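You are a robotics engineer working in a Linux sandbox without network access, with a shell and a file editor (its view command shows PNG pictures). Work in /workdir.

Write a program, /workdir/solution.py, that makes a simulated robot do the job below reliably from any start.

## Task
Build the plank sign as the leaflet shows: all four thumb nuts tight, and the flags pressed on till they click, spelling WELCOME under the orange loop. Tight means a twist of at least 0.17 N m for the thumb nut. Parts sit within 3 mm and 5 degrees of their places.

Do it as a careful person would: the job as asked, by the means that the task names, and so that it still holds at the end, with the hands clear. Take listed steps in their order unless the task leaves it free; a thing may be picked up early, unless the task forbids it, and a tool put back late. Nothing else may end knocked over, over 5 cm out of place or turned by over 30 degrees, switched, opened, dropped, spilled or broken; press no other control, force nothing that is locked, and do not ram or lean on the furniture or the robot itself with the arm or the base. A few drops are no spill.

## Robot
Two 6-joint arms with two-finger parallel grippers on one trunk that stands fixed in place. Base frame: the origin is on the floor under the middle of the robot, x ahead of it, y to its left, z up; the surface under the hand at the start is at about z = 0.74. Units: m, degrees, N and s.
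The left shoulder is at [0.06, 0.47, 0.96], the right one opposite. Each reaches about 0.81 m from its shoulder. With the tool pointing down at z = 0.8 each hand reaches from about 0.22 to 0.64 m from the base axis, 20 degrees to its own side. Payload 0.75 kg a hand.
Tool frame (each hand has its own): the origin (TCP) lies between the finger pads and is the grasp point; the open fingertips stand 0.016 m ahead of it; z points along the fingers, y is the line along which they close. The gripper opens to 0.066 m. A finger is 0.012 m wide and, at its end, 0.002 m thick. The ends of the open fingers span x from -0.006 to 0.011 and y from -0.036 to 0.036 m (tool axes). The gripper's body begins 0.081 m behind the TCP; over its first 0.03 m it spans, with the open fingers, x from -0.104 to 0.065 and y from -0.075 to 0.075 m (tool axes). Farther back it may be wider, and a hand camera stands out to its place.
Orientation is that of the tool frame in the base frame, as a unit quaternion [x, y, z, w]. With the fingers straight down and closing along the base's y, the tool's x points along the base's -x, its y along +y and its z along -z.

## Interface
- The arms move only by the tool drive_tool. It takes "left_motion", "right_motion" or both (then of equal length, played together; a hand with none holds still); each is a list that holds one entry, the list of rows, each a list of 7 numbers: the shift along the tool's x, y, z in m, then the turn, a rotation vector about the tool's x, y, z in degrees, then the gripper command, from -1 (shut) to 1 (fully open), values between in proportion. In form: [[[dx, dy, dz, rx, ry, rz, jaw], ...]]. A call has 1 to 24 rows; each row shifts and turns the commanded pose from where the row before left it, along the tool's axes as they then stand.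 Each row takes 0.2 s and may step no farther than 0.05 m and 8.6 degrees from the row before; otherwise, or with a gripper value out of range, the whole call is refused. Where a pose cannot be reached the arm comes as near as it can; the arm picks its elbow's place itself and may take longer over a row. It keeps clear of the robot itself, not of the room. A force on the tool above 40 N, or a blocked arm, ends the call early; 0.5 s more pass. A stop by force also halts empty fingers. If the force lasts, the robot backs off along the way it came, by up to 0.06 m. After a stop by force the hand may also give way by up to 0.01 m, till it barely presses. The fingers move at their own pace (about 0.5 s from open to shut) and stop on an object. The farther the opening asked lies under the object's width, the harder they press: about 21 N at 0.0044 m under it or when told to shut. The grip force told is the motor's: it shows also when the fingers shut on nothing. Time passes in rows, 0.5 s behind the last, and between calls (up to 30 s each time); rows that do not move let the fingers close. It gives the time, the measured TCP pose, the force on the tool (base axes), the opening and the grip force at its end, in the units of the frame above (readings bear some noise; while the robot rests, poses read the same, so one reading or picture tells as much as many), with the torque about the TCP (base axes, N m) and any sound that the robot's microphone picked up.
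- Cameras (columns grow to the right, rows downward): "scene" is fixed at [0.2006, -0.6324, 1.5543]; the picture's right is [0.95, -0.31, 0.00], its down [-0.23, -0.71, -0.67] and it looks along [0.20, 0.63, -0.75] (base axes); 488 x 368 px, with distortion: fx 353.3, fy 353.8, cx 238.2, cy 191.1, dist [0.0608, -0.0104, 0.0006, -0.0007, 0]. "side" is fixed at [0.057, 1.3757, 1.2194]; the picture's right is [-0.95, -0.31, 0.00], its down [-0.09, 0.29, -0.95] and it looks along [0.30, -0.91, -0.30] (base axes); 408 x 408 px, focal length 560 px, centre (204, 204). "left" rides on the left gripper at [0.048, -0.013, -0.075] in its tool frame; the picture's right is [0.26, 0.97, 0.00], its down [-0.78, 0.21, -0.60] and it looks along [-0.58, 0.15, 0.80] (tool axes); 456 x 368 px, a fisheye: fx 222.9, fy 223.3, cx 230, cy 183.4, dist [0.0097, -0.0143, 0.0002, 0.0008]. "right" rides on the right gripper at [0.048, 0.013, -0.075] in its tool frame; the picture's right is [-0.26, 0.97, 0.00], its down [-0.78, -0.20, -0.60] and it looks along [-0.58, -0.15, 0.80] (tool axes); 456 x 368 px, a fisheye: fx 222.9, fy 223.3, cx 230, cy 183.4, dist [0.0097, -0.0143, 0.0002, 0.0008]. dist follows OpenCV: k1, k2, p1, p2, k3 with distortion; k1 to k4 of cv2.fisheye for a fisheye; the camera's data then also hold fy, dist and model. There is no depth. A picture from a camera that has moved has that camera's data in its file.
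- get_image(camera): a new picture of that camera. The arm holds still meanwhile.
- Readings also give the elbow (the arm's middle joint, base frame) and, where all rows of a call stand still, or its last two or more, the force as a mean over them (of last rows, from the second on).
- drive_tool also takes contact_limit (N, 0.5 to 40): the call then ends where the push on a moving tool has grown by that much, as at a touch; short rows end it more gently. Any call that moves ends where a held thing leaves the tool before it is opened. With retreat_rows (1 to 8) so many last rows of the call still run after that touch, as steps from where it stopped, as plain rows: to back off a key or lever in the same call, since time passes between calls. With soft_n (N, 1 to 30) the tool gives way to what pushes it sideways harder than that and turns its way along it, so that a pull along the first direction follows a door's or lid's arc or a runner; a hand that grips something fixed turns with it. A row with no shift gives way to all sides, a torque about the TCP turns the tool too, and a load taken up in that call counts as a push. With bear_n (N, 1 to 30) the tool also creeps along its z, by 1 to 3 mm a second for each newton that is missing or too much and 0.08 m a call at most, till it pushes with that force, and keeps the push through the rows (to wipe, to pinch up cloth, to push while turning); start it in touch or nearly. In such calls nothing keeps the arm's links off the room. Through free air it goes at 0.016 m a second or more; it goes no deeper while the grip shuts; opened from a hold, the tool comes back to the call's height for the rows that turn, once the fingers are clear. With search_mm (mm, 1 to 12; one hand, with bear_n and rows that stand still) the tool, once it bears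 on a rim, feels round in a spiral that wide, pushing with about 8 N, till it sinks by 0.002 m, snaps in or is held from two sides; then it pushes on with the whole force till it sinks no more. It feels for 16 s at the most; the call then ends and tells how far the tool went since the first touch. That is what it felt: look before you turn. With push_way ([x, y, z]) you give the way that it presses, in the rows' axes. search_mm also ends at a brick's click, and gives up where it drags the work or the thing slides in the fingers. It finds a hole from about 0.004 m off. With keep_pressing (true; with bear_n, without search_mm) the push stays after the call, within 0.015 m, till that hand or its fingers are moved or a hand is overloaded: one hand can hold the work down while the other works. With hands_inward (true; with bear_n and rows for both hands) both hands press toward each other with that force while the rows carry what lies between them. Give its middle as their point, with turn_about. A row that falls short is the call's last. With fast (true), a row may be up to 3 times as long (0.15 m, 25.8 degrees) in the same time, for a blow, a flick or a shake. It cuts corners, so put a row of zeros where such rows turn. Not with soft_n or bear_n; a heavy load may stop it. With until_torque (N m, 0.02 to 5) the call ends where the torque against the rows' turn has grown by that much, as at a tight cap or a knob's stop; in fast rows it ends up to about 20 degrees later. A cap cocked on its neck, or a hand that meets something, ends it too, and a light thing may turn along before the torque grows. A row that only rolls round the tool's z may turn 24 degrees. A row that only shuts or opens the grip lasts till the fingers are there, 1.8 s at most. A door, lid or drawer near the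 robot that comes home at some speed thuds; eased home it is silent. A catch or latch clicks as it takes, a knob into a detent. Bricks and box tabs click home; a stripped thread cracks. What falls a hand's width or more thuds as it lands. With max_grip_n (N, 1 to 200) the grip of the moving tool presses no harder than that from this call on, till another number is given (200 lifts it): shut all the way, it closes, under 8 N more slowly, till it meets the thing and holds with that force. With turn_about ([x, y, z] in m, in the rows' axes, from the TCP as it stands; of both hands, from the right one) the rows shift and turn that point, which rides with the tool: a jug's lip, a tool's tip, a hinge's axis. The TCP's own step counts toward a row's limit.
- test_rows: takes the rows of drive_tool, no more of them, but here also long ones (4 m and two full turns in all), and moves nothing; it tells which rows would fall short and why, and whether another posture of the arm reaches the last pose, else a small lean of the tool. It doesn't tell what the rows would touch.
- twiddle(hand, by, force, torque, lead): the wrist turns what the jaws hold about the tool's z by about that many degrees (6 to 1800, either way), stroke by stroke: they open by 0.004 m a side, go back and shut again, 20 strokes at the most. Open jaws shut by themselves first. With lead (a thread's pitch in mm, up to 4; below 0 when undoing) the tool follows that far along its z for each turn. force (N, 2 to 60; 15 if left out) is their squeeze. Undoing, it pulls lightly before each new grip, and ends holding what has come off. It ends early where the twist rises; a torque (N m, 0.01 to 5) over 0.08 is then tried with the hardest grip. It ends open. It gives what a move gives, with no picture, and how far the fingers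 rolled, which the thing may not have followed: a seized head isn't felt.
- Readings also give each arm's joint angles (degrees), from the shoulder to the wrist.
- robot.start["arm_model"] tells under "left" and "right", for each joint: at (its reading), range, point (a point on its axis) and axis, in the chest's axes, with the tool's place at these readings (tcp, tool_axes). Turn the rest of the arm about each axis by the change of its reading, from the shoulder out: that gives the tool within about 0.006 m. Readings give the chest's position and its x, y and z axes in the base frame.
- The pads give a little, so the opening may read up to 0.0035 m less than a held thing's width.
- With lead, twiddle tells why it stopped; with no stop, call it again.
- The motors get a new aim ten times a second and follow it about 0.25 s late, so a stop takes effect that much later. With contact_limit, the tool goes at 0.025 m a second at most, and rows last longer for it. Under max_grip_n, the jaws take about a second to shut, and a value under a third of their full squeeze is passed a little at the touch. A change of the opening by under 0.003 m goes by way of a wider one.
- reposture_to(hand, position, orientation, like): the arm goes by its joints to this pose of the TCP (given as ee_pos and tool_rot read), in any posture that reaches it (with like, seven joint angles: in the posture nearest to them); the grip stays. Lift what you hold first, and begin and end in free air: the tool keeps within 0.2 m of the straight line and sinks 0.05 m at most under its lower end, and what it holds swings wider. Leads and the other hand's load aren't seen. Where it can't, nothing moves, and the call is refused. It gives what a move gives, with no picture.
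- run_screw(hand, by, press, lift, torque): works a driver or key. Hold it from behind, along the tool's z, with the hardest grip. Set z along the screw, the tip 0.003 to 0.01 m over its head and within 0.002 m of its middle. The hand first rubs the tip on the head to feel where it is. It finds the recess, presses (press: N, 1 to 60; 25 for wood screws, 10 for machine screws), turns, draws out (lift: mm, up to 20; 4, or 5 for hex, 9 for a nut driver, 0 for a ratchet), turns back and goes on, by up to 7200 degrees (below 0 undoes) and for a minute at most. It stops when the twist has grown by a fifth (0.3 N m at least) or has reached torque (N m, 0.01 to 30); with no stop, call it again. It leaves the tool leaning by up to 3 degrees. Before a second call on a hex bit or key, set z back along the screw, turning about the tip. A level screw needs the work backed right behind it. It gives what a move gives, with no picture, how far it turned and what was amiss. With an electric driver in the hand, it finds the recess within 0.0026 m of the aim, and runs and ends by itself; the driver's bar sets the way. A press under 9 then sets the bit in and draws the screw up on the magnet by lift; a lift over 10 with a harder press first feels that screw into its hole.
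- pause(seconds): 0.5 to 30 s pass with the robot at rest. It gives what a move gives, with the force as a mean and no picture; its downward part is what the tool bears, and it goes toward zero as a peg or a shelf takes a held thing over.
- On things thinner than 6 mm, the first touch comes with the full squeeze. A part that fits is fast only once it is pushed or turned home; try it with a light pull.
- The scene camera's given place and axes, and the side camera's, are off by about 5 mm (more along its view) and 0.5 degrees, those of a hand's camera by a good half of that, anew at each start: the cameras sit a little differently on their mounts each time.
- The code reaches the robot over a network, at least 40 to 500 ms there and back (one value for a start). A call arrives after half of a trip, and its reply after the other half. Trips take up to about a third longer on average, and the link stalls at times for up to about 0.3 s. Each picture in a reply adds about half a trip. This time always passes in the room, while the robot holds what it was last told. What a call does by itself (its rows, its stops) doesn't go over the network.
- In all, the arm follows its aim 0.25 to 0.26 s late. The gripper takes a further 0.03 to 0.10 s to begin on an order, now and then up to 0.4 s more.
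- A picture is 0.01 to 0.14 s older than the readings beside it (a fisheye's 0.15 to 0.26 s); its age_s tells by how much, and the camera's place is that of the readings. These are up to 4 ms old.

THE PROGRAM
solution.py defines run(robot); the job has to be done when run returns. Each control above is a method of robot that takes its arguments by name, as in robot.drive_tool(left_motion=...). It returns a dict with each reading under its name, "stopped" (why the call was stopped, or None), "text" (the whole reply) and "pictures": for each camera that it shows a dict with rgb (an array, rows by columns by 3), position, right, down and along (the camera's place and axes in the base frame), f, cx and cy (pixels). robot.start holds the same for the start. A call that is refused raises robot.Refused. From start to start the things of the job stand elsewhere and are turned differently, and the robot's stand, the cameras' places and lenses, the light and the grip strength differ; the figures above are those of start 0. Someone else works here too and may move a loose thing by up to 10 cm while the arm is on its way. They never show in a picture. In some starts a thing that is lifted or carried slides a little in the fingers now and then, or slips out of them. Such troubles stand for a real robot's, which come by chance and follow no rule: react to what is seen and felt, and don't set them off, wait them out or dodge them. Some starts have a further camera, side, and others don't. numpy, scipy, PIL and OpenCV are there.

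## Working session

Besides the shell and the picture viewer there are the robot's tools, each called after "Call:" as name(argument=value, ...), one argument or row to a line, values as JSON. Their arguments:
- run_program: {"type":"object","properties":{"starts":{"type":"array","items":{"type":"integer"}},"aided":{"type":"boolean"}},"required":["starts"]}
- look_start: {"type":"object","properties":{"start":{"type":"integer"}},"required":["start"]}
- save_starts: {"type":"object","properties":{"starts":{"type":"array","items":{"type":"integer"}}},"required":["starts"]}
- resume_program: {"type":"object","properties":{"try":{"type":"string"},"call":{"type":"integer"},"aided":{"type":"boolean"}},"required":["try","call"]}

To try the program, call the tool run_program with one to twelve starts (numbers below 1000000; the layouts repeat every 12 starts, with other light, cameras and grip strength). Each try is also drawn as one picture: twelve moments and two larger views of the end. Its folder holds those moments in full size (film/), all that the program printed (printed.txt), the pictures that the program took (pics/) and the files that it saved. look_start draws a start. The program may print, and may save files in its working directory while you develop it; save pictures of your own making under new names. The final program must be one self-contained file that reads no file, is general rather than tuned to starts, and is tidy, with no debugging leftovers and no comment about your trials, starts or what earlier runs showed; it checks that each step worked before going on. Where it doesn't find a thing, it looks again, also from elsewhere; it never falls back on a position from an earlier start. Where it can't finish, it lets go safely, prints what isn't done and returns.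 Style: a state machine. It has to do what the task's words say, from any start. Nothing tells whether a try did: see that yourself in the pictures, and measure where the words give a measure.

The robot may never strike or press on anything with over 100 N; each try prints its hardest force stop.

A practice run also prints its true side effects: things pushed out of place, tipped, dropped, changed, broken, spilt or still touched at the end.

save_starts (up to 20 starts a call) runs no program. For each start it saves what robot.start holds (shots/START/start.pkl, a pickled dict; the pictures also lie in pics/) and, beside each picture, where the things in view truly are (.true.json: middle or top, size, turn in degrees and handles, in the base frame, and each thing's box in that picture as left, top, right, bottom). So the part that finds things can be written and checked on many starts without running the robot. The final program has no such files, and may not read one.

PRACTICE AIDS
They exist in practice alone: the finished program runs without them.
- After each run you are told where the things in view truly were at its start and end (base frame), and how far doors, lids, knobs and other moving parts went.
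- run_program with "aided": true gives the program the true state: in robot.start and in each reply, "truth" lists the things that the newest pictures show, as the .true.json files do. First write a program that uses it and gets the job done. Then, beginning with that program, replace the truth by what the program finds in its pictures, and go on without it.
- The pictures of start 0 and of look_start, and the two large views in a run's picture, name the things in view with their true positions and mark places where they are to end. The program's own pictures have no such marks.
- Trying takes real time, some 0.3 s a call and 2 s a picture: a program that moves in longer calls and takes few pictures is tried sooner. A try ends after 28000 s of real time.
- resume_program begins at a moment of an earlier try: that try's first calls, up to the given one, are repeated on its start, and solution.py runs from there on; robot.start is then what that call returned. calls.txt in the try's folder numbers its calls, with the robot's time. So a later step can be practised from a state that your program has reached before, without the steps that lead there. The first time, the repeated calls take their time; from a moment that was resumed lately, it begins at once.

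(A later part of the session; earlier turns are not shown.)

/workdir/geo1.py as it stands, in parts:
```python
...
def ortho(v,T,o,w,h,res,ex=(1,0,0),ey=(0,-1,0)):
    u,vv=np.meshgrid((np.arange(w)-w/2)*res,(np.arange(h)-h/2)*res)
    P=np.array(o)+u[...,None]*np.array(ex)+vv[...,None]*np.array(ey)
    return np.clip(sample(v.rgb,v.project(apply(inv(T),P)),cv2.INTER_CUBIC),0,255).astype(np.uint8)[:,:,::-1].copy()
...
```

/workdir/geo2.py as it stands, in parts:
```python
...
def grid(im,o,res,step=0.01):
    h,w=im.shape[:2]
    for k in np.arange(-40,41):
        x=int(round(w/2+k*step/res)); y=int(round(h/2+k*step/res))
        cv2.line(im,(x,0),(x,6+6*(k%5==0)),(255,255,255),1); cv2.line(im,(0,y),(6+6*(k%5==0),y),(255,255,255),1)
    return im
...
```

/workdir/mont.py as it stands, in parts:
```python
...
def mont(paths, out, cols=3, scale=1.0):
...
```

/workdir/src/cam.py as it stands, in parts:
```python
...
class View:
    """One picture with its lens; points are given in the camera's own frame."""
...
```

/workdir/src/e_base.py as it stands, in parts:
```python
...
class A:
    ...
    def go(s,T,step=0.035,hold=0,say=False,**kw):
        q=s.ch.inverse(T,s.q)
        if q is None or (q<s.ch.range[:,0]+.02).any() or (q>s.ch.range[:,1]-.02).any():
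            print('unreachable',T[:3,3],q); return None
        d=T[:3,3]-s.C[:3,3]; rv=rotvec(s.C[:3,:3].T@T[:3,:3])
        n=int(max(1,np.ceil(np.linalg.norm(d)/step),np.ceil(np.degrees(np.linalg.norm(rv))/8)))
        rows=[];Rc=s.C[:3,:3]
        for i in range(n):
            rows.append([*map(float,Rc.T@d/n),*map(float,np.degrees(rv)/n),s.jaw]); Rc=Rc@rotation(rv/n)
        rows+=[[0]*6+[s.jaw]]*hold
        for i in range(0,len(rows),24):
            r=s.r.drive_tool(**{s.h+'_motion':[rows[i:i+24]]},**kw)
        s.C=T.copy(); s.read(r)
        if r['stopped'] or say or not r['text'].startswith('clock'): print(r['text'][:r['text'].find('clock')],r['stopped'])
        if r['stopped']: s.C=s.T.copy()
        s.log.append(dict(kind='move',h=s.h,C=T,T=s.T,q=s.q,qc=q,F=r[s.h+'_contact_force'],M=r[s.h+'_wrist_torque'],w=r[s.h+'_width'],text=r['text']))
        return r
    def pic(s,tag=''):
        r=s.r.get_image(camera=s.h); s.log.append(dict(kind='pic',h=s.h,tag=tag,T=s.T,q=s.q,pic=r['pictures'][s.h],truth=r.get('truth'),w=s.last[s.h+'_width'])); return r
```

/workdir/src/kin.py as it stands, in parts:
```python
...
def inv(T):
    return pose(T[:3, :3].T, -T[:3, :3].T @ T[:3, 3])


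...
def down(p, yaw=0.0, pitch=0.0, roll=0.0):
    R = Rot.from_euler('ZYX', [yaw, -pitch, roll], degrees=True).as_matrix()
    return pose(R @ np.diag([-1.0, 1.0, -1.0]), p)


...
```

View /workdir/v/a.png

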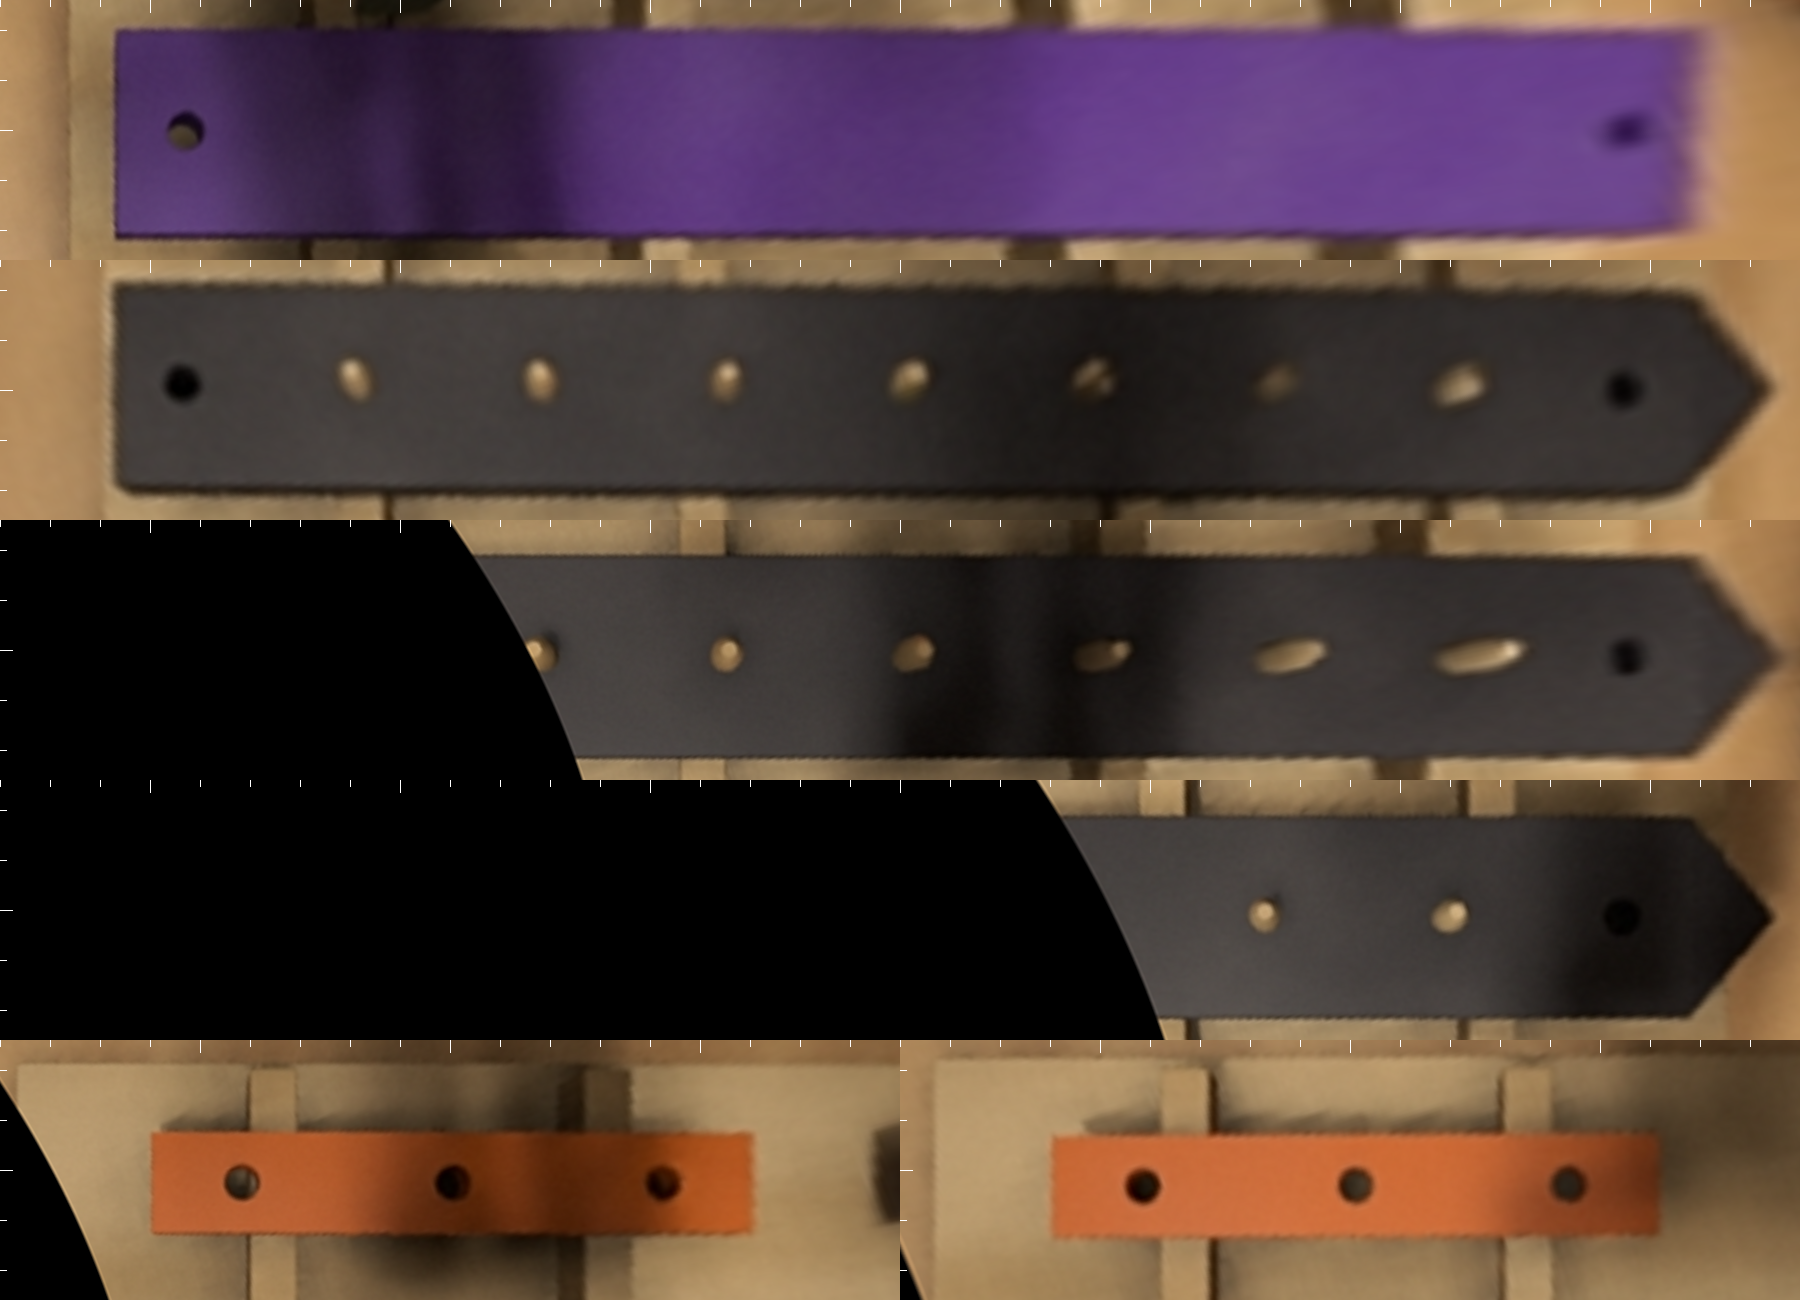

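View /workdir/v/b.png

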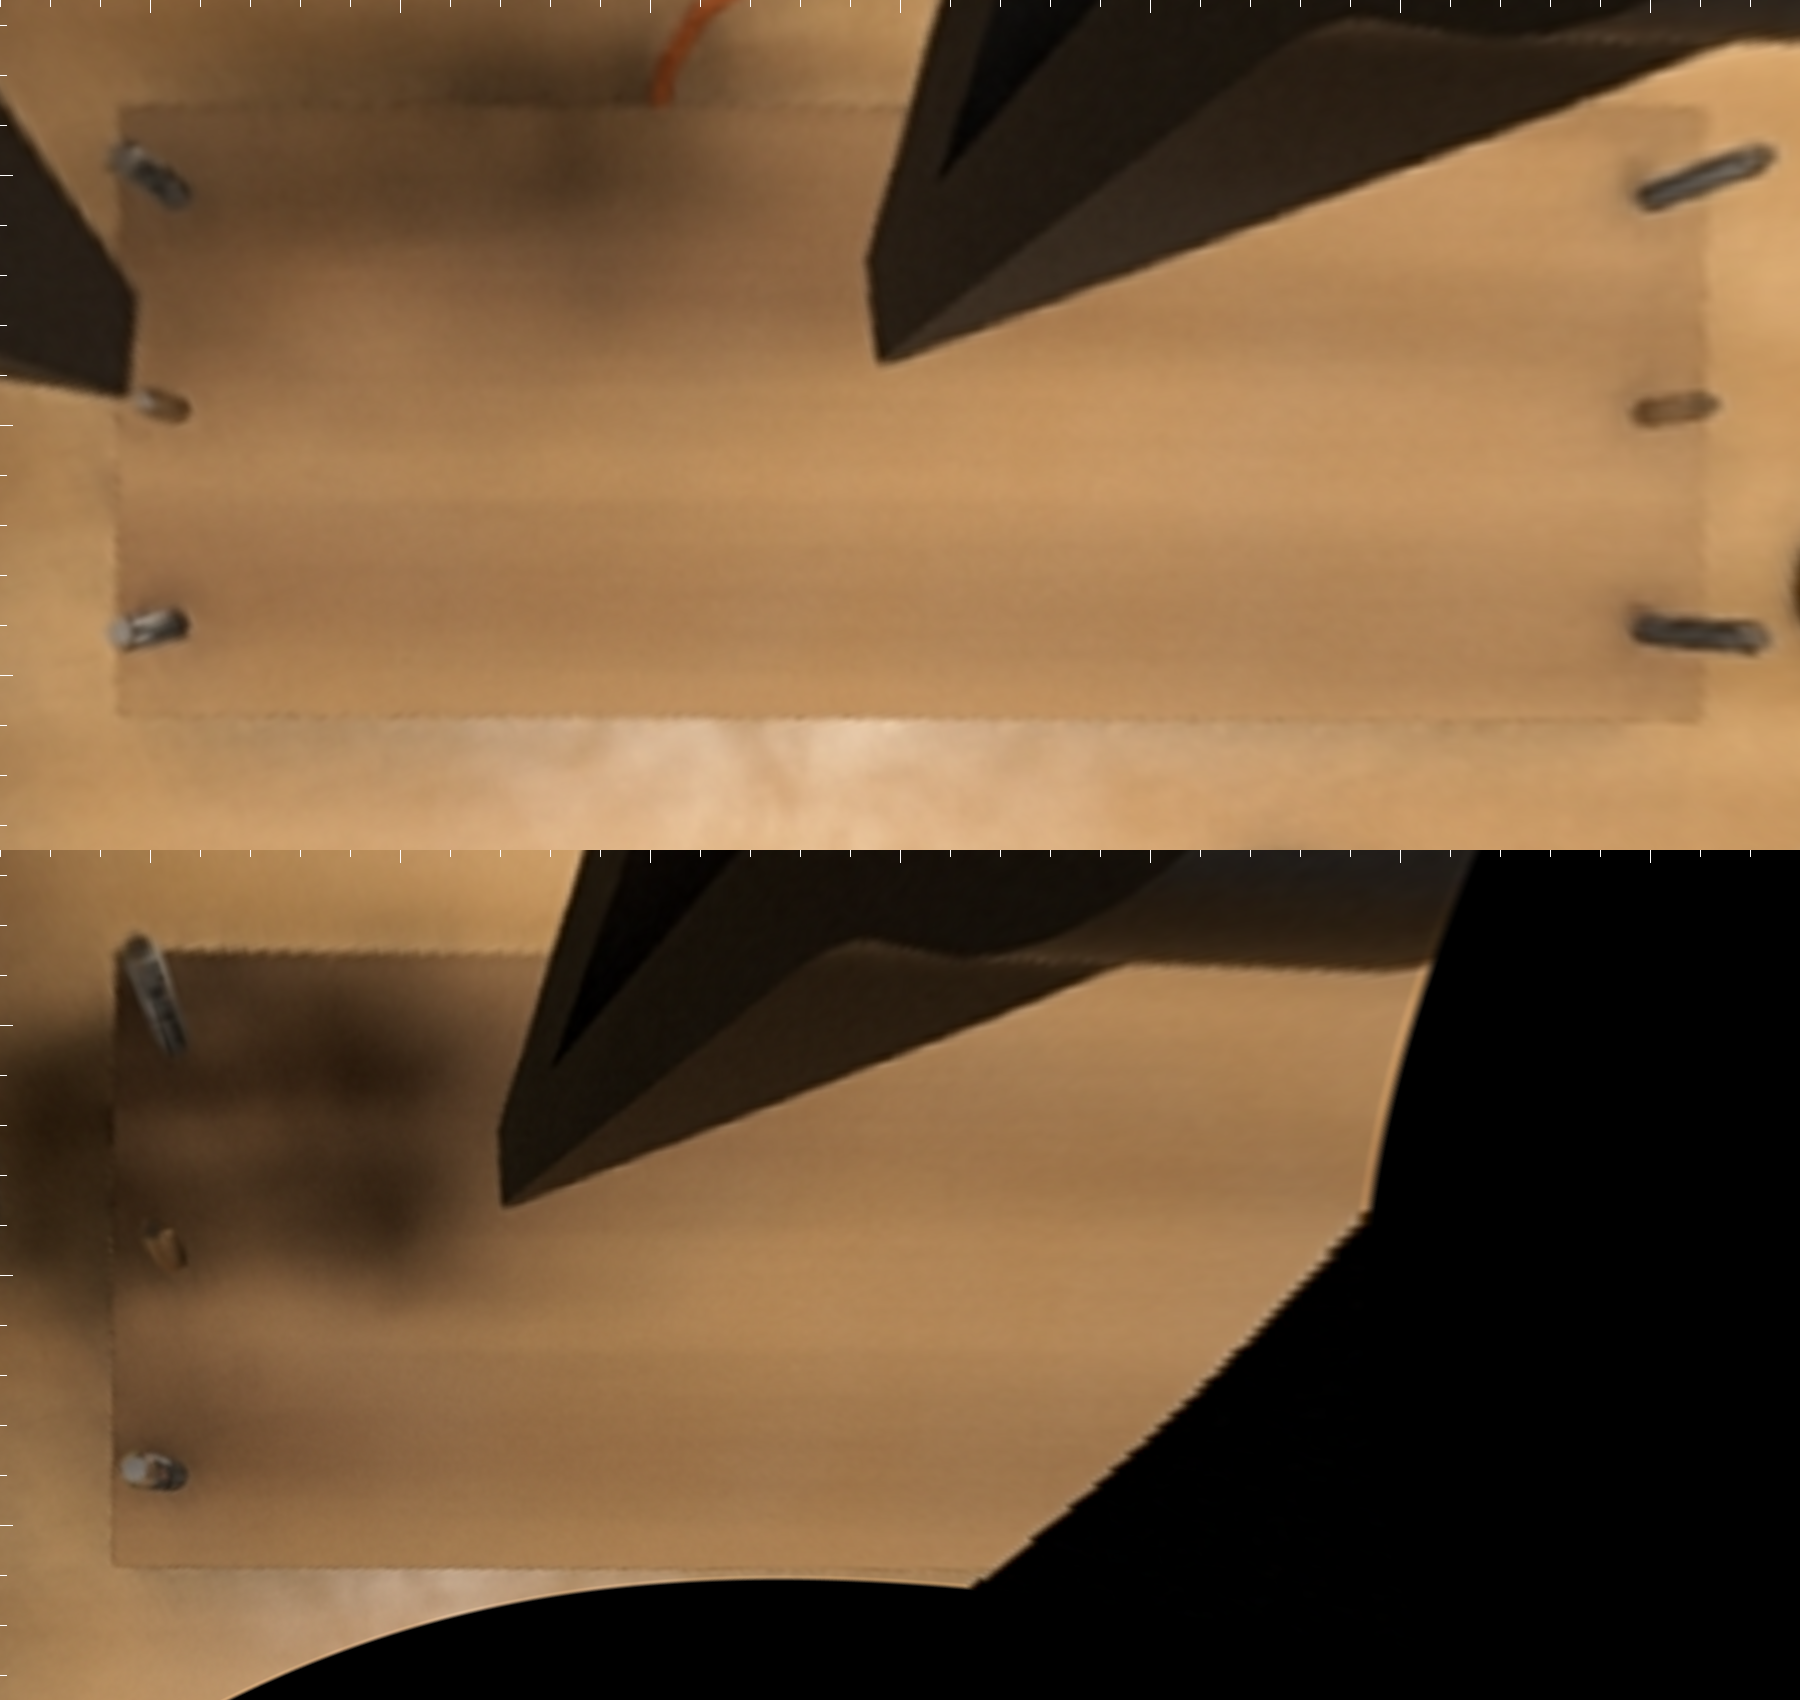

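```bash
cd /workdir; cat > geo3.py <<'E'
from geo2 import *
ims=[]
res=0.00015
for i,o,yaw in((53,[.423,-.368,.752],-102),(54,[.402,-.219,.757],0),(55,[.402,-.219,.757],0)):
    v=View(Pz[i]['pic']); a=np.radians(yaw)
    ims.append(grid(ortho(v,v.T,o,460,460,res,ex=(np.cos(a),np.sin(a),0),ey=(np.sin(a),-np.cos(a),0)),o,res))
def crop(i,x,y,r=23):
    return cv2.resize(Pz[i]['pic']['rgb'][y-r:y+r,x-r:x+r,::-1],(460,460),interpolation=cv2.INTER_LANCZOS4)
ims.append(crop(3,291,75))
ims+= [crop(3,242,190),crop(4,273,178),crop(4,215,158),crop(5,265,198)]
for i in (47,49,51):
    im=Pz[i]['pic']['rgb'][:,:,::-1]; print(Pz[i]['w']); ims.append(((im/255.)**.55*255).astype(np.uint8))
ims.append(((Pz[57]['pic']['rgb'][:,:,::-1]/255.)**.55*255).astype(np.uint8))
mont(ims,'v/a.png',4,1)
print(inv(Pz[47]['T'])@View(Pz[47]['pic']).T*1000)
E
python3 geo3.py
```

```text
0.066
0.033
0.0
[[ 257.03 -776.38 -575.48   47.6 ]
 [ 966.4   206.11  153.56  -13.33]
 [  -0.61 -595.61  803.27  -75.04]
 [   0.      0.      0.   1000.  ]]
```

View /workdir/v/a.png

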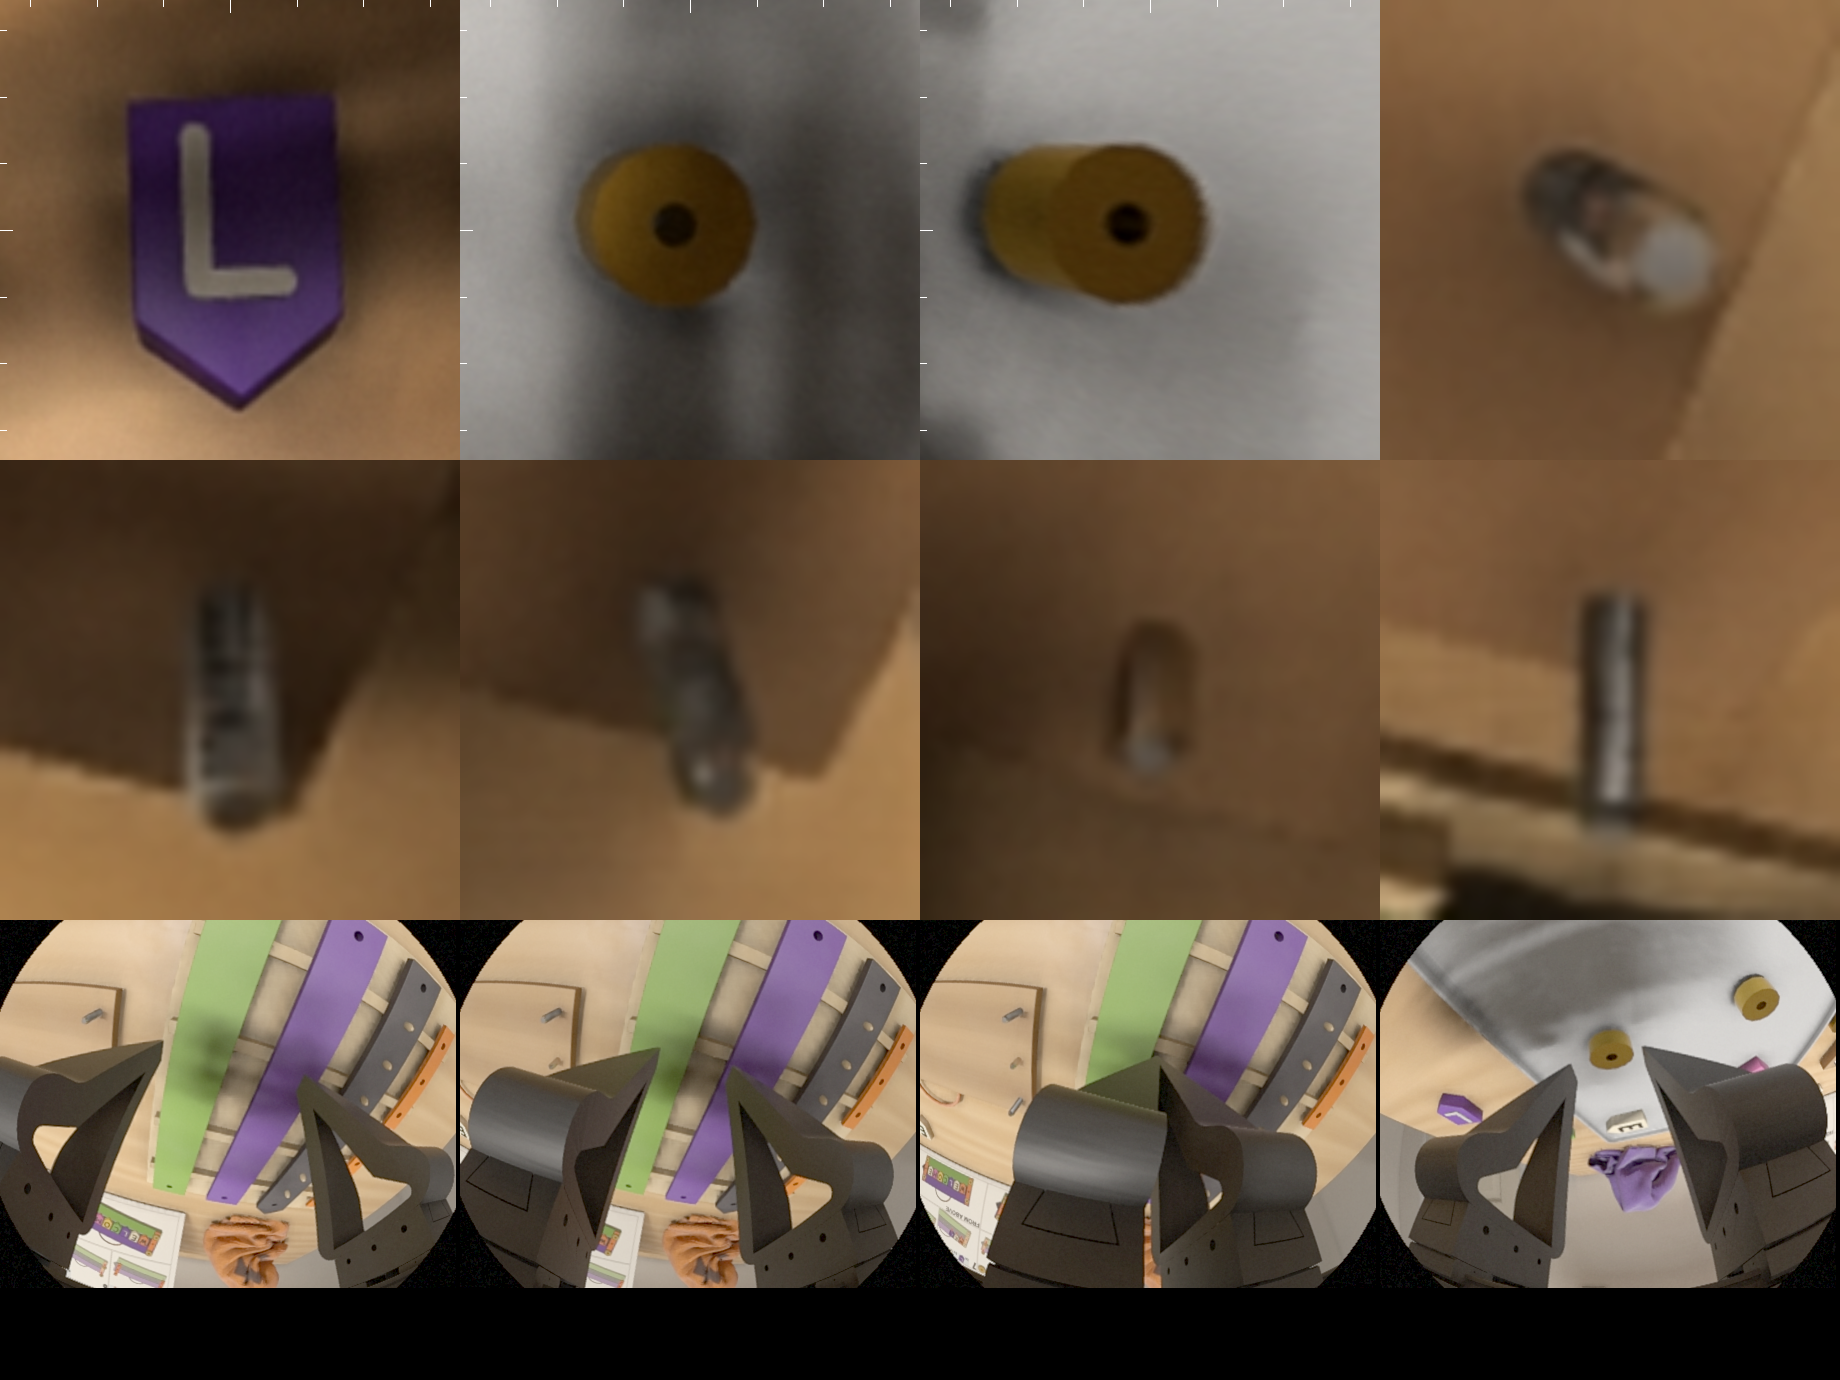

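```bash
cd /workdir; cat > geo4.py <<'E'
from geo2 import *
# finger corners picked in the left pictures at three openings
ims=[]
for i in (47,49):
    im=((Pz[i]['pic']['rgb'][100:,:,::-1]/255.)**.55*255).astype(np.uint8); im=cv2.resize(im,None,fx=4,fy=4,interpolation=cv2.INTER_CUBIC)
    for x in range(0,456,20):
        for y in range(100,368,20): cv2.circle(im,(x*4+1,(y-100)*4+1),2 if (x%100 or y%100) else 5,(0,0,255),-1)
    ims.append(im[:900])
mont(ims,'v/a.png',1,1)
E
python3 geo4.py
cat > src/e2.py <<'E'
def run(robot):
    log=[]; L=A(robot,'left',log); R=A(robot,'right',log)
    def v(a,p,yaw=0,pitch=0,tag=''):
        if a.go(down(p,yaw,pitch)): a.pic(tag)
    T={t['name']:t for t in robot.start['truth']}
    bx,by,_=T['sign backing board']['centre']; px,py,_=T['purple plank']['centre']
    log.append(dict(kind='start',start=robot.start))
    R.go(down([0.3,-0.35,1.0],30))
    v(L,[0.36,0.10,0.95],-30,-15)
    v(L,[bx-.06,by+.08,0.90],-45,-15)
    v(L,[bx-.06,by+.08,0.84],-90,0)
    v(L,[bx-.06,by+.08,0.84],-45,20)
    v(L,[bx-.06,by+.12,0.84],45,0)
    v(L,[px,py,0.88],90,0)
    v(L,[px,py,0.90],0,-15)
    v(L,[px+.1,py,0.84],0,0)
    v(L,[px,py,0.82],0,0)
    v(L,[px-.12,py,0.82],0,0)
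    v(L,[px-.10,py+.13,0.84],0,0)
    v(L,[px,py,0.85],-90,0)
    v(L,[px,py,0.85],-170,0)
    L.go(down([px,py,0.95],-80)); L.go(down([.3,.45,1.0],0))
    log.append(dict(kind='scene',pic=robot.get_image(camera='scene')))
    v(R,[0.33,-0.42,0.93],0,-15)
    v(R,[0.50,-0.36,0.93],0,-15)
    v(R,[0.50,-0.17,0.93],40,-15)
    v(R,[0.32,-0.15,0.93],40,-15)
    v(R,[0.32,-0.0,0.90],40,0)
    v(R,[0.32,-0.15,0.82],90,0)
    v(R,[0.45,-0.25,0.82],-45,0)
    v(R,[0.55,-0.15,0.83],30,25)
    pickle.dump(log,open('log.pkl','wb'))
E
sed -i 's/rows.append(\[\*map(float,Rc.T@d\/n),\*map(float,np.degrees(rv)\/n),s.jaw\]); Rc=Rc@rotation(rv\/n)/rows.append([*map(float,Rc.T@d\/n),*map(float,np.degrees(rv)\/n),s.jaw]); Rc=Rc@rotation(rv\/n)/' src/e_base.py
cat src/kin.py src/e_base.py src/e2.py > solution.py
```

```text
(no output)
```

View /workdir/v/a.png

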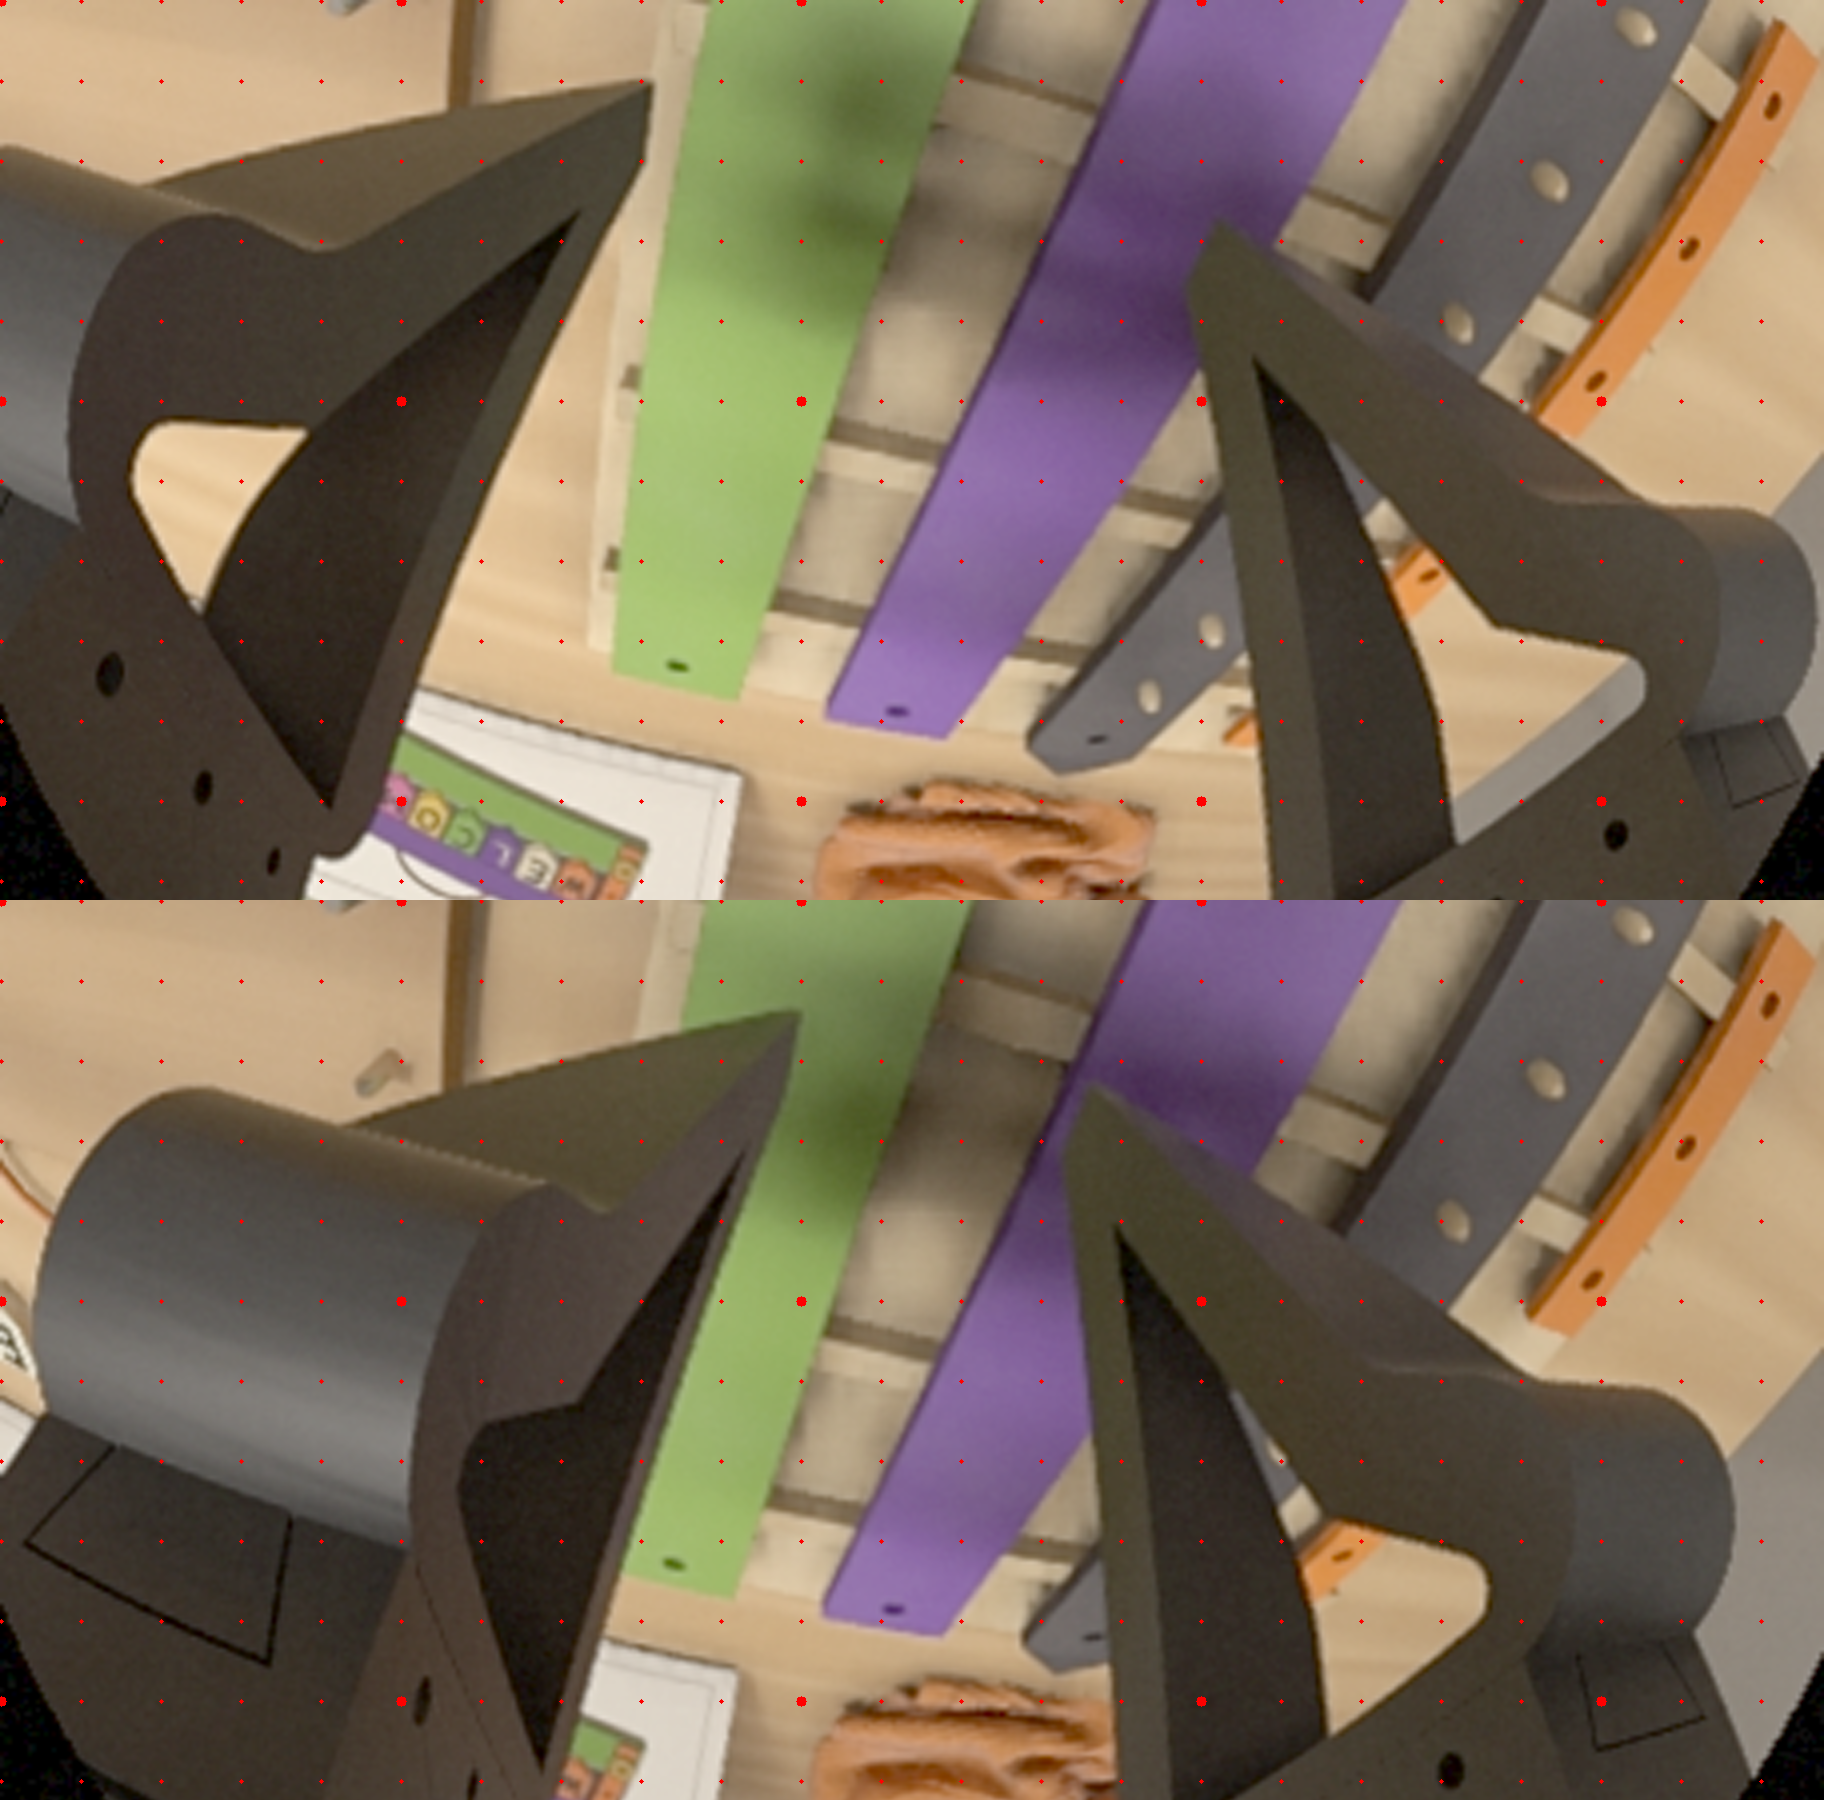

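Call:
run_program(
  starts=[0,2,4,7,8],
  aided=true,
)

```text
start 0: the program ran to its end; ended at 61 s after 44 calls; force stops 0; side effects: none; picture: runs/005_start0/film.png
truly, at the start (base frame, m): sign backing board middle [0.471, 0.174, 0.758], turned -89.0 degrees; purple plank middle [0.447, 0.467, 0.76], turned 0.0 degrees; black plank middle [0.455, 0.535, 0.764], turned 0.0 degrees; green plank middle [0.447, 0.399, 0.76], turned 0.0 degrees; end strap middle [0.372, 0.597, 0.758], turned -90.0 degrees; end strap middle [0.532, 0.597, 0.758], turned -90.0 degrees; thumb nut middle [0.384, -0.134, 0.75], turned -50.0 degrees; thumb nut middle [0.418, -0.025, 0.746], turned -91.0 degrees; thumb nut middle [0.402, -0.219, 0.75], turned -142.0 degrees; thumb nut middle [0.318, -0.167, 0.75], turned -176.0 degrees; orange letter flag middle [0.339, 0.089, 0.746], turned 107.0 degrees; cream letter flag middle [0.626, 0.09, 0.746], turned -93.0 degrees; purple letter flag middle [0.423, -0.368, 0.746], turned -102.0 degrees; green letter flag middle [0.537, -0.315, 0.746], turned 79.0 degrees; yellow letter flag middle [0.288, -0.353, 0.746], turned -90.0 degrees; pink letter flag middle [0.487, -0.101, 0.75], turned 134.0 degrees
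truly, at the end (base frame, m): sign backing board middle [0.471, 0.174, 0.758], turned -89.0 degrees; purple plank middle [0.447, 0.467, 0.76], turned 0.0 degrees; black plank middle [0.455, 0.535, 0.764], turned 0.0 degrees; green plank middle [0.447, 0.399, 0.76], turned 0.0 degrees; end strap middle [0.372, 0.597, 0.758], turned -90.0 degrees; end strap middle [0.532, 0.597, 0.758], turned -90.0 degrees; thumb nut middle [0.384, -0.134, 0.75], turned -50.0 degrees; thumb nut middle [0.418, -0.025, 0.746], turned -91.0 degrees; thumb nut middle [0.402, -0.219, 0.75], turned -142.0 degrees; thumb nut middle [0.318, -0.167, 0.75], turned -176.0 degrees; orange letter flag middle [0.339, 0.089, 0.746], turned 107.0 degrees; cream letter flag middle [0.626, 0.09, 0.746], turned -93.0 degrees; purple letter flag middle [0.423, -0.368, 0.746], turned -102.0 degrees; green letter flag middle [0.537, -0.315, 0.746], turned 79.0 degrees; yellow letter flag middle [0.288, -0.353, 0.746], turned -90.0 degrees; pink letter flag middle [0.487, -0.101, 0.75], turned 134.0 degrees
unreachable [ 0.5  -0.17  0.93] None

start 2: the program ran to its end; ended at 58 s after 44 calls; force stops 0; side effects: none; picture: runs/005_start2/film.png
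truly, at the start (base frame, m): sign backing board middle [0.454, 0.047, 0.758], turned -8.0 degrees; purple plank middle [0.464, 0.273, 0.76], turned -1.0 degrees; black plank middle [0.461, 0.528, 0.748], turned 168.0 degrees; green plank middle [0.463, 0.205, 0.76], turned -1.0 degrees; end strap middle [0.392, 0.405, 0.758], turned -91.0 degrees; end strap middle [0.552, 0.401, 0.758], turned -91.0 degrees; thumb nut middle [0.609, -0.158, 0.746], turned -37.0 degrees; thumb nut middle [0.406, -0.362, 0.75], turned 155.0 degrees; thumb nut middle [0.258, -0.055, 0.746], turned 18.0 degrees; thumb nut middle [0.317, -0.239, 0.75], turned 63.0 degrees; orange letter flag middle [0.331, -0.358, 0.75], turned -138.0 degrees; cream letter flag middle [0.464, -0.226, 0.75], turned -48.0 degrees; purple letter flag middle [0.519, -0.31, 0.75], turned -128.0 degrees; green letter flag middle [0.549, -0.388, 0.75], turned 50.0 degrees; yellow letter flag middle [0.28, -0.134, 0.746], turned -169.0 degrees; pink letter flag middle [0.396, -0.463, 0.746], turned -93.0 degrees
truly, at the end (base frame, m): sign backing board middle [0.454, 0.047, 0.758], turned -8.0 degrees; purple plank middle [0.464, 0.273, 0.76], turned -1.0 degrees; black plank middle [0.461, 0.528, 0.748], turned 168.0 degrees; green plank middle [0.463, 0.205, 0.76], turned -1.0 degrees; end strap middle [0.392, 0.405, 0.758], turned -91.0 degrees; end strap middle [0.552, 0.401, 0.758], turned -91.0 degrees; thumb nut middle [0.609, -0.158, 0.746], turned -37.0 degrees; thumb nut middle [0.406, -0.362, 0.75], turned 155.0 degrees; thumb nut middle [0.258, -0.055, 0.746], turned 18.0 degrees; thumb nut middle [0.317, -0.239, 0.75], turned 63.0 degrees; orange letter flag middle [0.331, -0.358, 0.75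], turned -138.0 degrees; cream letter flag middle [0.464, -0.226, 0.75], turned -48.0 degrees; purple letter flag middle [0.519, -0.31, 0.75], turned -128.0 degrees; green letter flag middle [0.549, -0.388, 0.75], turned 50.0 degrees; yellow letter flag middle [0.308, -0.091, 0.746], turned -161.0 degrees; pink letter flag middle [0.396, -0.463, 0.746], turned -93.0 degrees
unreachable [ 0.5  -0.17  0.93] None

start 4: the program ran to its end; ended at 53 s after 44 calls; force stops 0; side effects: none; picture: runs/005_start4/film.png
truly, at the start (base frame, m): sign backing board middle [0.545, 0.061, 0.758], turned -101.0 degrees; purple plank middle [0.497, 0.353, 0.76], turned 2.0 degrees; black plank middle [0.499, 0.566, 0.751], turned -166.0 degrees; green plank middle [0.499, 0.285, 0.76], turned 2.0 degrees; end strap middle [0.419, 0.481, 0.758], turned -88.0 degrees; end strap middle [0.579, 0.485, 0.758], turned -88.0 degrees; thumb nut middle [0.352, -0.419, 0.746], turned 176.0 degrees; thumb nut middle [0.635, -0.209, 0.75], turned -5.0 degrees; thumb nut middle [0.326, -0.361, 0.746], turned 51.0 degrees; thumb nut middle [0.368, -0.003, 0.746], turned 154.0 degrees; orange letter flag middle [0.58, -0.26, 0.75], turned -98.0 degrees; cream letter flag middle [0.467, -0.233, 0.75], turned -151.0 degrees; purple letter flag middle [0.617, -0.329, 0.75], turned 151.0 degrees; green letter flag middle [0.324, -0.093, 0.746], turned 130.0 degrees; yellow letter flag middle [0.378, -0.251, 0.75], turned 126.0 degrees; pink letter flag middle [0.49, -0.338, 0.75], turned -52.0 degrees
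truly, at the end (base frame, m): sign backing board middle [0.545, 0.061, 0.758], turned -101.0 degrees; purple plank middle [0.497, 0.353, 0.76], turned 2.0 degrees; black plank middle [0.499, 0.566, 0.751], turned -166.0 degrees; green plank middle [0.499, 0.285, 0.76], turned 2.0 degrees; end strap middle [0.419, 0.481, 0.758], turned -88.0 degrees; end strap middle [0.579, 0.485, 0.758], turned -88.0 degrees; thumb nut middle [0.352, -0.419, 0.746], turned 176.0 degrees; thumb nut middle [0.635, -0.209, 0.75], turned -5.0 degrees; thumb nut middle [0.326, -0.361, 0.746], turned 51.0 degrees; thumb nut middle [0.368, -0.003, 0.746], turned 154.0 degrees; orange letter flag middle [0.58, -0.26, 0.75], turned -98.0 degrees; cream letter flag middle [0.467, -0.233, 0.75], turned -151.0 degrees; purple letter flag middle [0.617, -0.329, 0.75], turned 151.0 degrees; green letter flag middle [0.324, -0.093, 0.746], turned 130.0 degrees; yellow letter flag middle [0.378, -0.251, 0.75], turned 126.0 degrees; pink letter flag middle [0.49, -0.338, 0.75], turned -52.0 degrees
unreachable [ 0.5  -0.17  0.93] None

start 7: the program ran to its end; ended at 51 s after 44 calls; force stops 0; side effects: none; picture: runs/005_start7/film.png
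truly, at the start (base frame, m): sign backing board middle [0.495, 0.194, 0.758], turned -179.0 degrees; purple plank middle [0.43, 0.409, 0.76], turned 2.0 degrees; black plank middle [0.436, 0.478, 0.764], turned 2.0 degrees; green plank middle [0.432, 0.341, 0.76], turned 2.0 degrees; end strap middle [0.351, 0.537, 0.758], turned -88.0 degrees; end strap middle [0.511, 0.542, 0.758], turned -88.0 degrees; thumb nut middle [0.634, -0.086, 0.746], turned 24.0 degrees; thumb nut middle [0.382, -0.057, 0.746], turned -37.0 degrees; thumb nut middle [0.603, -0.038, 0.746], turned 153.0 degrees; thumb nut middle [0.412, -0.348, 0.746], turned 179.0 degrees; orange letter flag middle [0.483, 0.063, 0.746], turned 158.0 degrees; cream letter flag middle [0.285, -0.009, 0.746], turned 164.0 degrees; purple letter flag middle [0.457, -0.035, 0.746], turned -74.0 degrees; green letter flag middle [0.364, 0.064, 0.746], turned 172.0 degrees; yellow letter flag middle [0.27, -0.351, 0.746], turned -24.0 degrees; pink letter flag middle [0.378, -0.418, 0.746], turned -129.0 degrees
truly, at the end (base frame, m): sign backing board middle [0.495, 0.194, 0.758], turned -179.0 degrees; purple plank middle [0.43, 0.409, 0.76], turned 2.0 degrees; black plank middle [0.436, 0.478, 0.764], turned 2.0 degrees; green plank middle [0.432, 0.341, 0.76], turned 2.0 degrees; end strap middle [0.351, 0.537, 0.758], turned -88.0 degrees; end strap middle [0.511, 0.542, 0.758], turned -88.0 degrees; thumb nut middle [0.634, -0.086, 0.746], turned 24.0 degrees; thumb nut middle [0.382, -0.057, 0.746], turned -37.0 degrees; thumb nut middle [0.603, -0.038, 0.746], turned 153.0 degrees; thumb nut middle [0.412, -0.348, 0.746], turned 179.0 degrees; orange letter flag middle [0.483, 0.063, 0.746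], turned 158.0 degrees; cream letter flag middle [0.285, -0.009, 0.746], turned 164.0 degrees; purple letter flag middle [0.457, -0.035, 0.746], turned -74.0 degrees; green letter flag middle [0.364, 0.064, 0.746], turned 172.0 degrees; yellow letter flag middle [0.27, -0.351, 0.746], turned -24.0 degrees; pink letter flag middle [0.378, -0.418, 0.746], turned -129.0 degrees
unreachable [ 0.5  -0.17  0.93] None

start 8: the program ran to its end; ended at 53 s after 44 calls; force stops 0; side effects: none; picture: runs/005_start8/film.png
truly, at the start (base frame, m): sign backing board middle [0.484, 0.006, 0.758], turned -170.0 degrees; purple plank middle [0.429, 0.3, 0.76], turned -1.0 degrees; black plank middle [0.439, 0.368, 0.764], turned -1.0 degrees; green plank middle [0.427, 0.232, 0.76], turned -1.0 degrees; end strap middle [0.356, 0.432, 0.758], turned -91.0 degrees; end strap middle [0.516, 0.428, 0.758], turned -91.0 degrees; thumb nut middle [0.508, -0.256, 0.75], turned 45.0 degrees; thumb nut middle [0.544, -0.393, 0.75], turned 179.0 degrees; thumb nut middle [0.324, -0.232, 0.75], turned 150.0 degrees; thumb nut middle [0.477, -0.159, 0.746], turned 128.0 degrees; orange letter flag middle [0.356, -0.51, 0.746], turned -76.0 degrees; cream letter flag middle [0.441, -0.444, 0.746], turned 134.0 degrees; purple letter flag middle [0.699, -0.272, 0.746], turned -173.0 degrees; green letter flag middle [0.286, -0.469, 0.746], turned -146.0 degrees; yellow letter flag middle [0.279, -0.13, 0.746], turned -159.0 degrees; pink letter flag middle [0.383, -0.262, 0.75], turned 142.0 degrees
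truly, at the end (base frame, m): sign backing board middle [0.484, 0.006, 0.758], turned -170.0 degrees; purple plank middle [0.429, 0.3, 0.76], turned -1.0 degrees; black plank middle [0.439, 0.368, 0.764], turned -1.0 degrees; green plank middle [0.427, 0.232, 0.76], turned -1.0 degrees; end strap middle [0.356, 0.432, 0.758], turned -91.0 degrees; end strap middle [0.516, 0.428, 0.758], turned -91.0 degrees; thumb nut middle [0.508, -0.256, 0.75], turned 45.0 degrees; thumb nut middle [0.544, -0.393, 0.75], turned 179.0 degrees; thumb nut middle [0.324, -0.232, 0.75], turned 150.0 degrees; thumb nut middle [0.477, -0.159, 0.746], turned 128.0 degrees; orange letter flag middle [0.356, -0.51, 0.746], turned -76.0 degrees; cream letter flag middle [0.441, -0.444, 0.746], turned 134.0 degrees; purple letter flag middle [0.699, -0.272, 0.746], turned -173.0 degrees; green letter flag middle [0.286, -0.469, 0.746], turned -146.0 degrees; yellow letter flag middle [0.279, -0.13, 0.746], turned -159.0 degrees; pink letter flag middle [0.383, -0.262, 0.75], turned 142.0 degrees
unreachable [ 0.5  -0.17  0.93] None
```

```bash
cd /workdir; ls runs; cat runs/00[5-9]*/printed.txt | cut -c1-250
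```

```text
002_start7
003_start0
004_start0
005_start0
005_start2
005_start4
005_start7
005_start8
unreachable [ 0.5  -0.17  0.93] None
unreachable [ 0.5  -0.17  0.93] None
unreachable [ 0.5  -0.17  0.93] None
unreachable [ 0.5  -0.17  0.93] None
unreachable [ 0.5  -0.17  0.93] None
```

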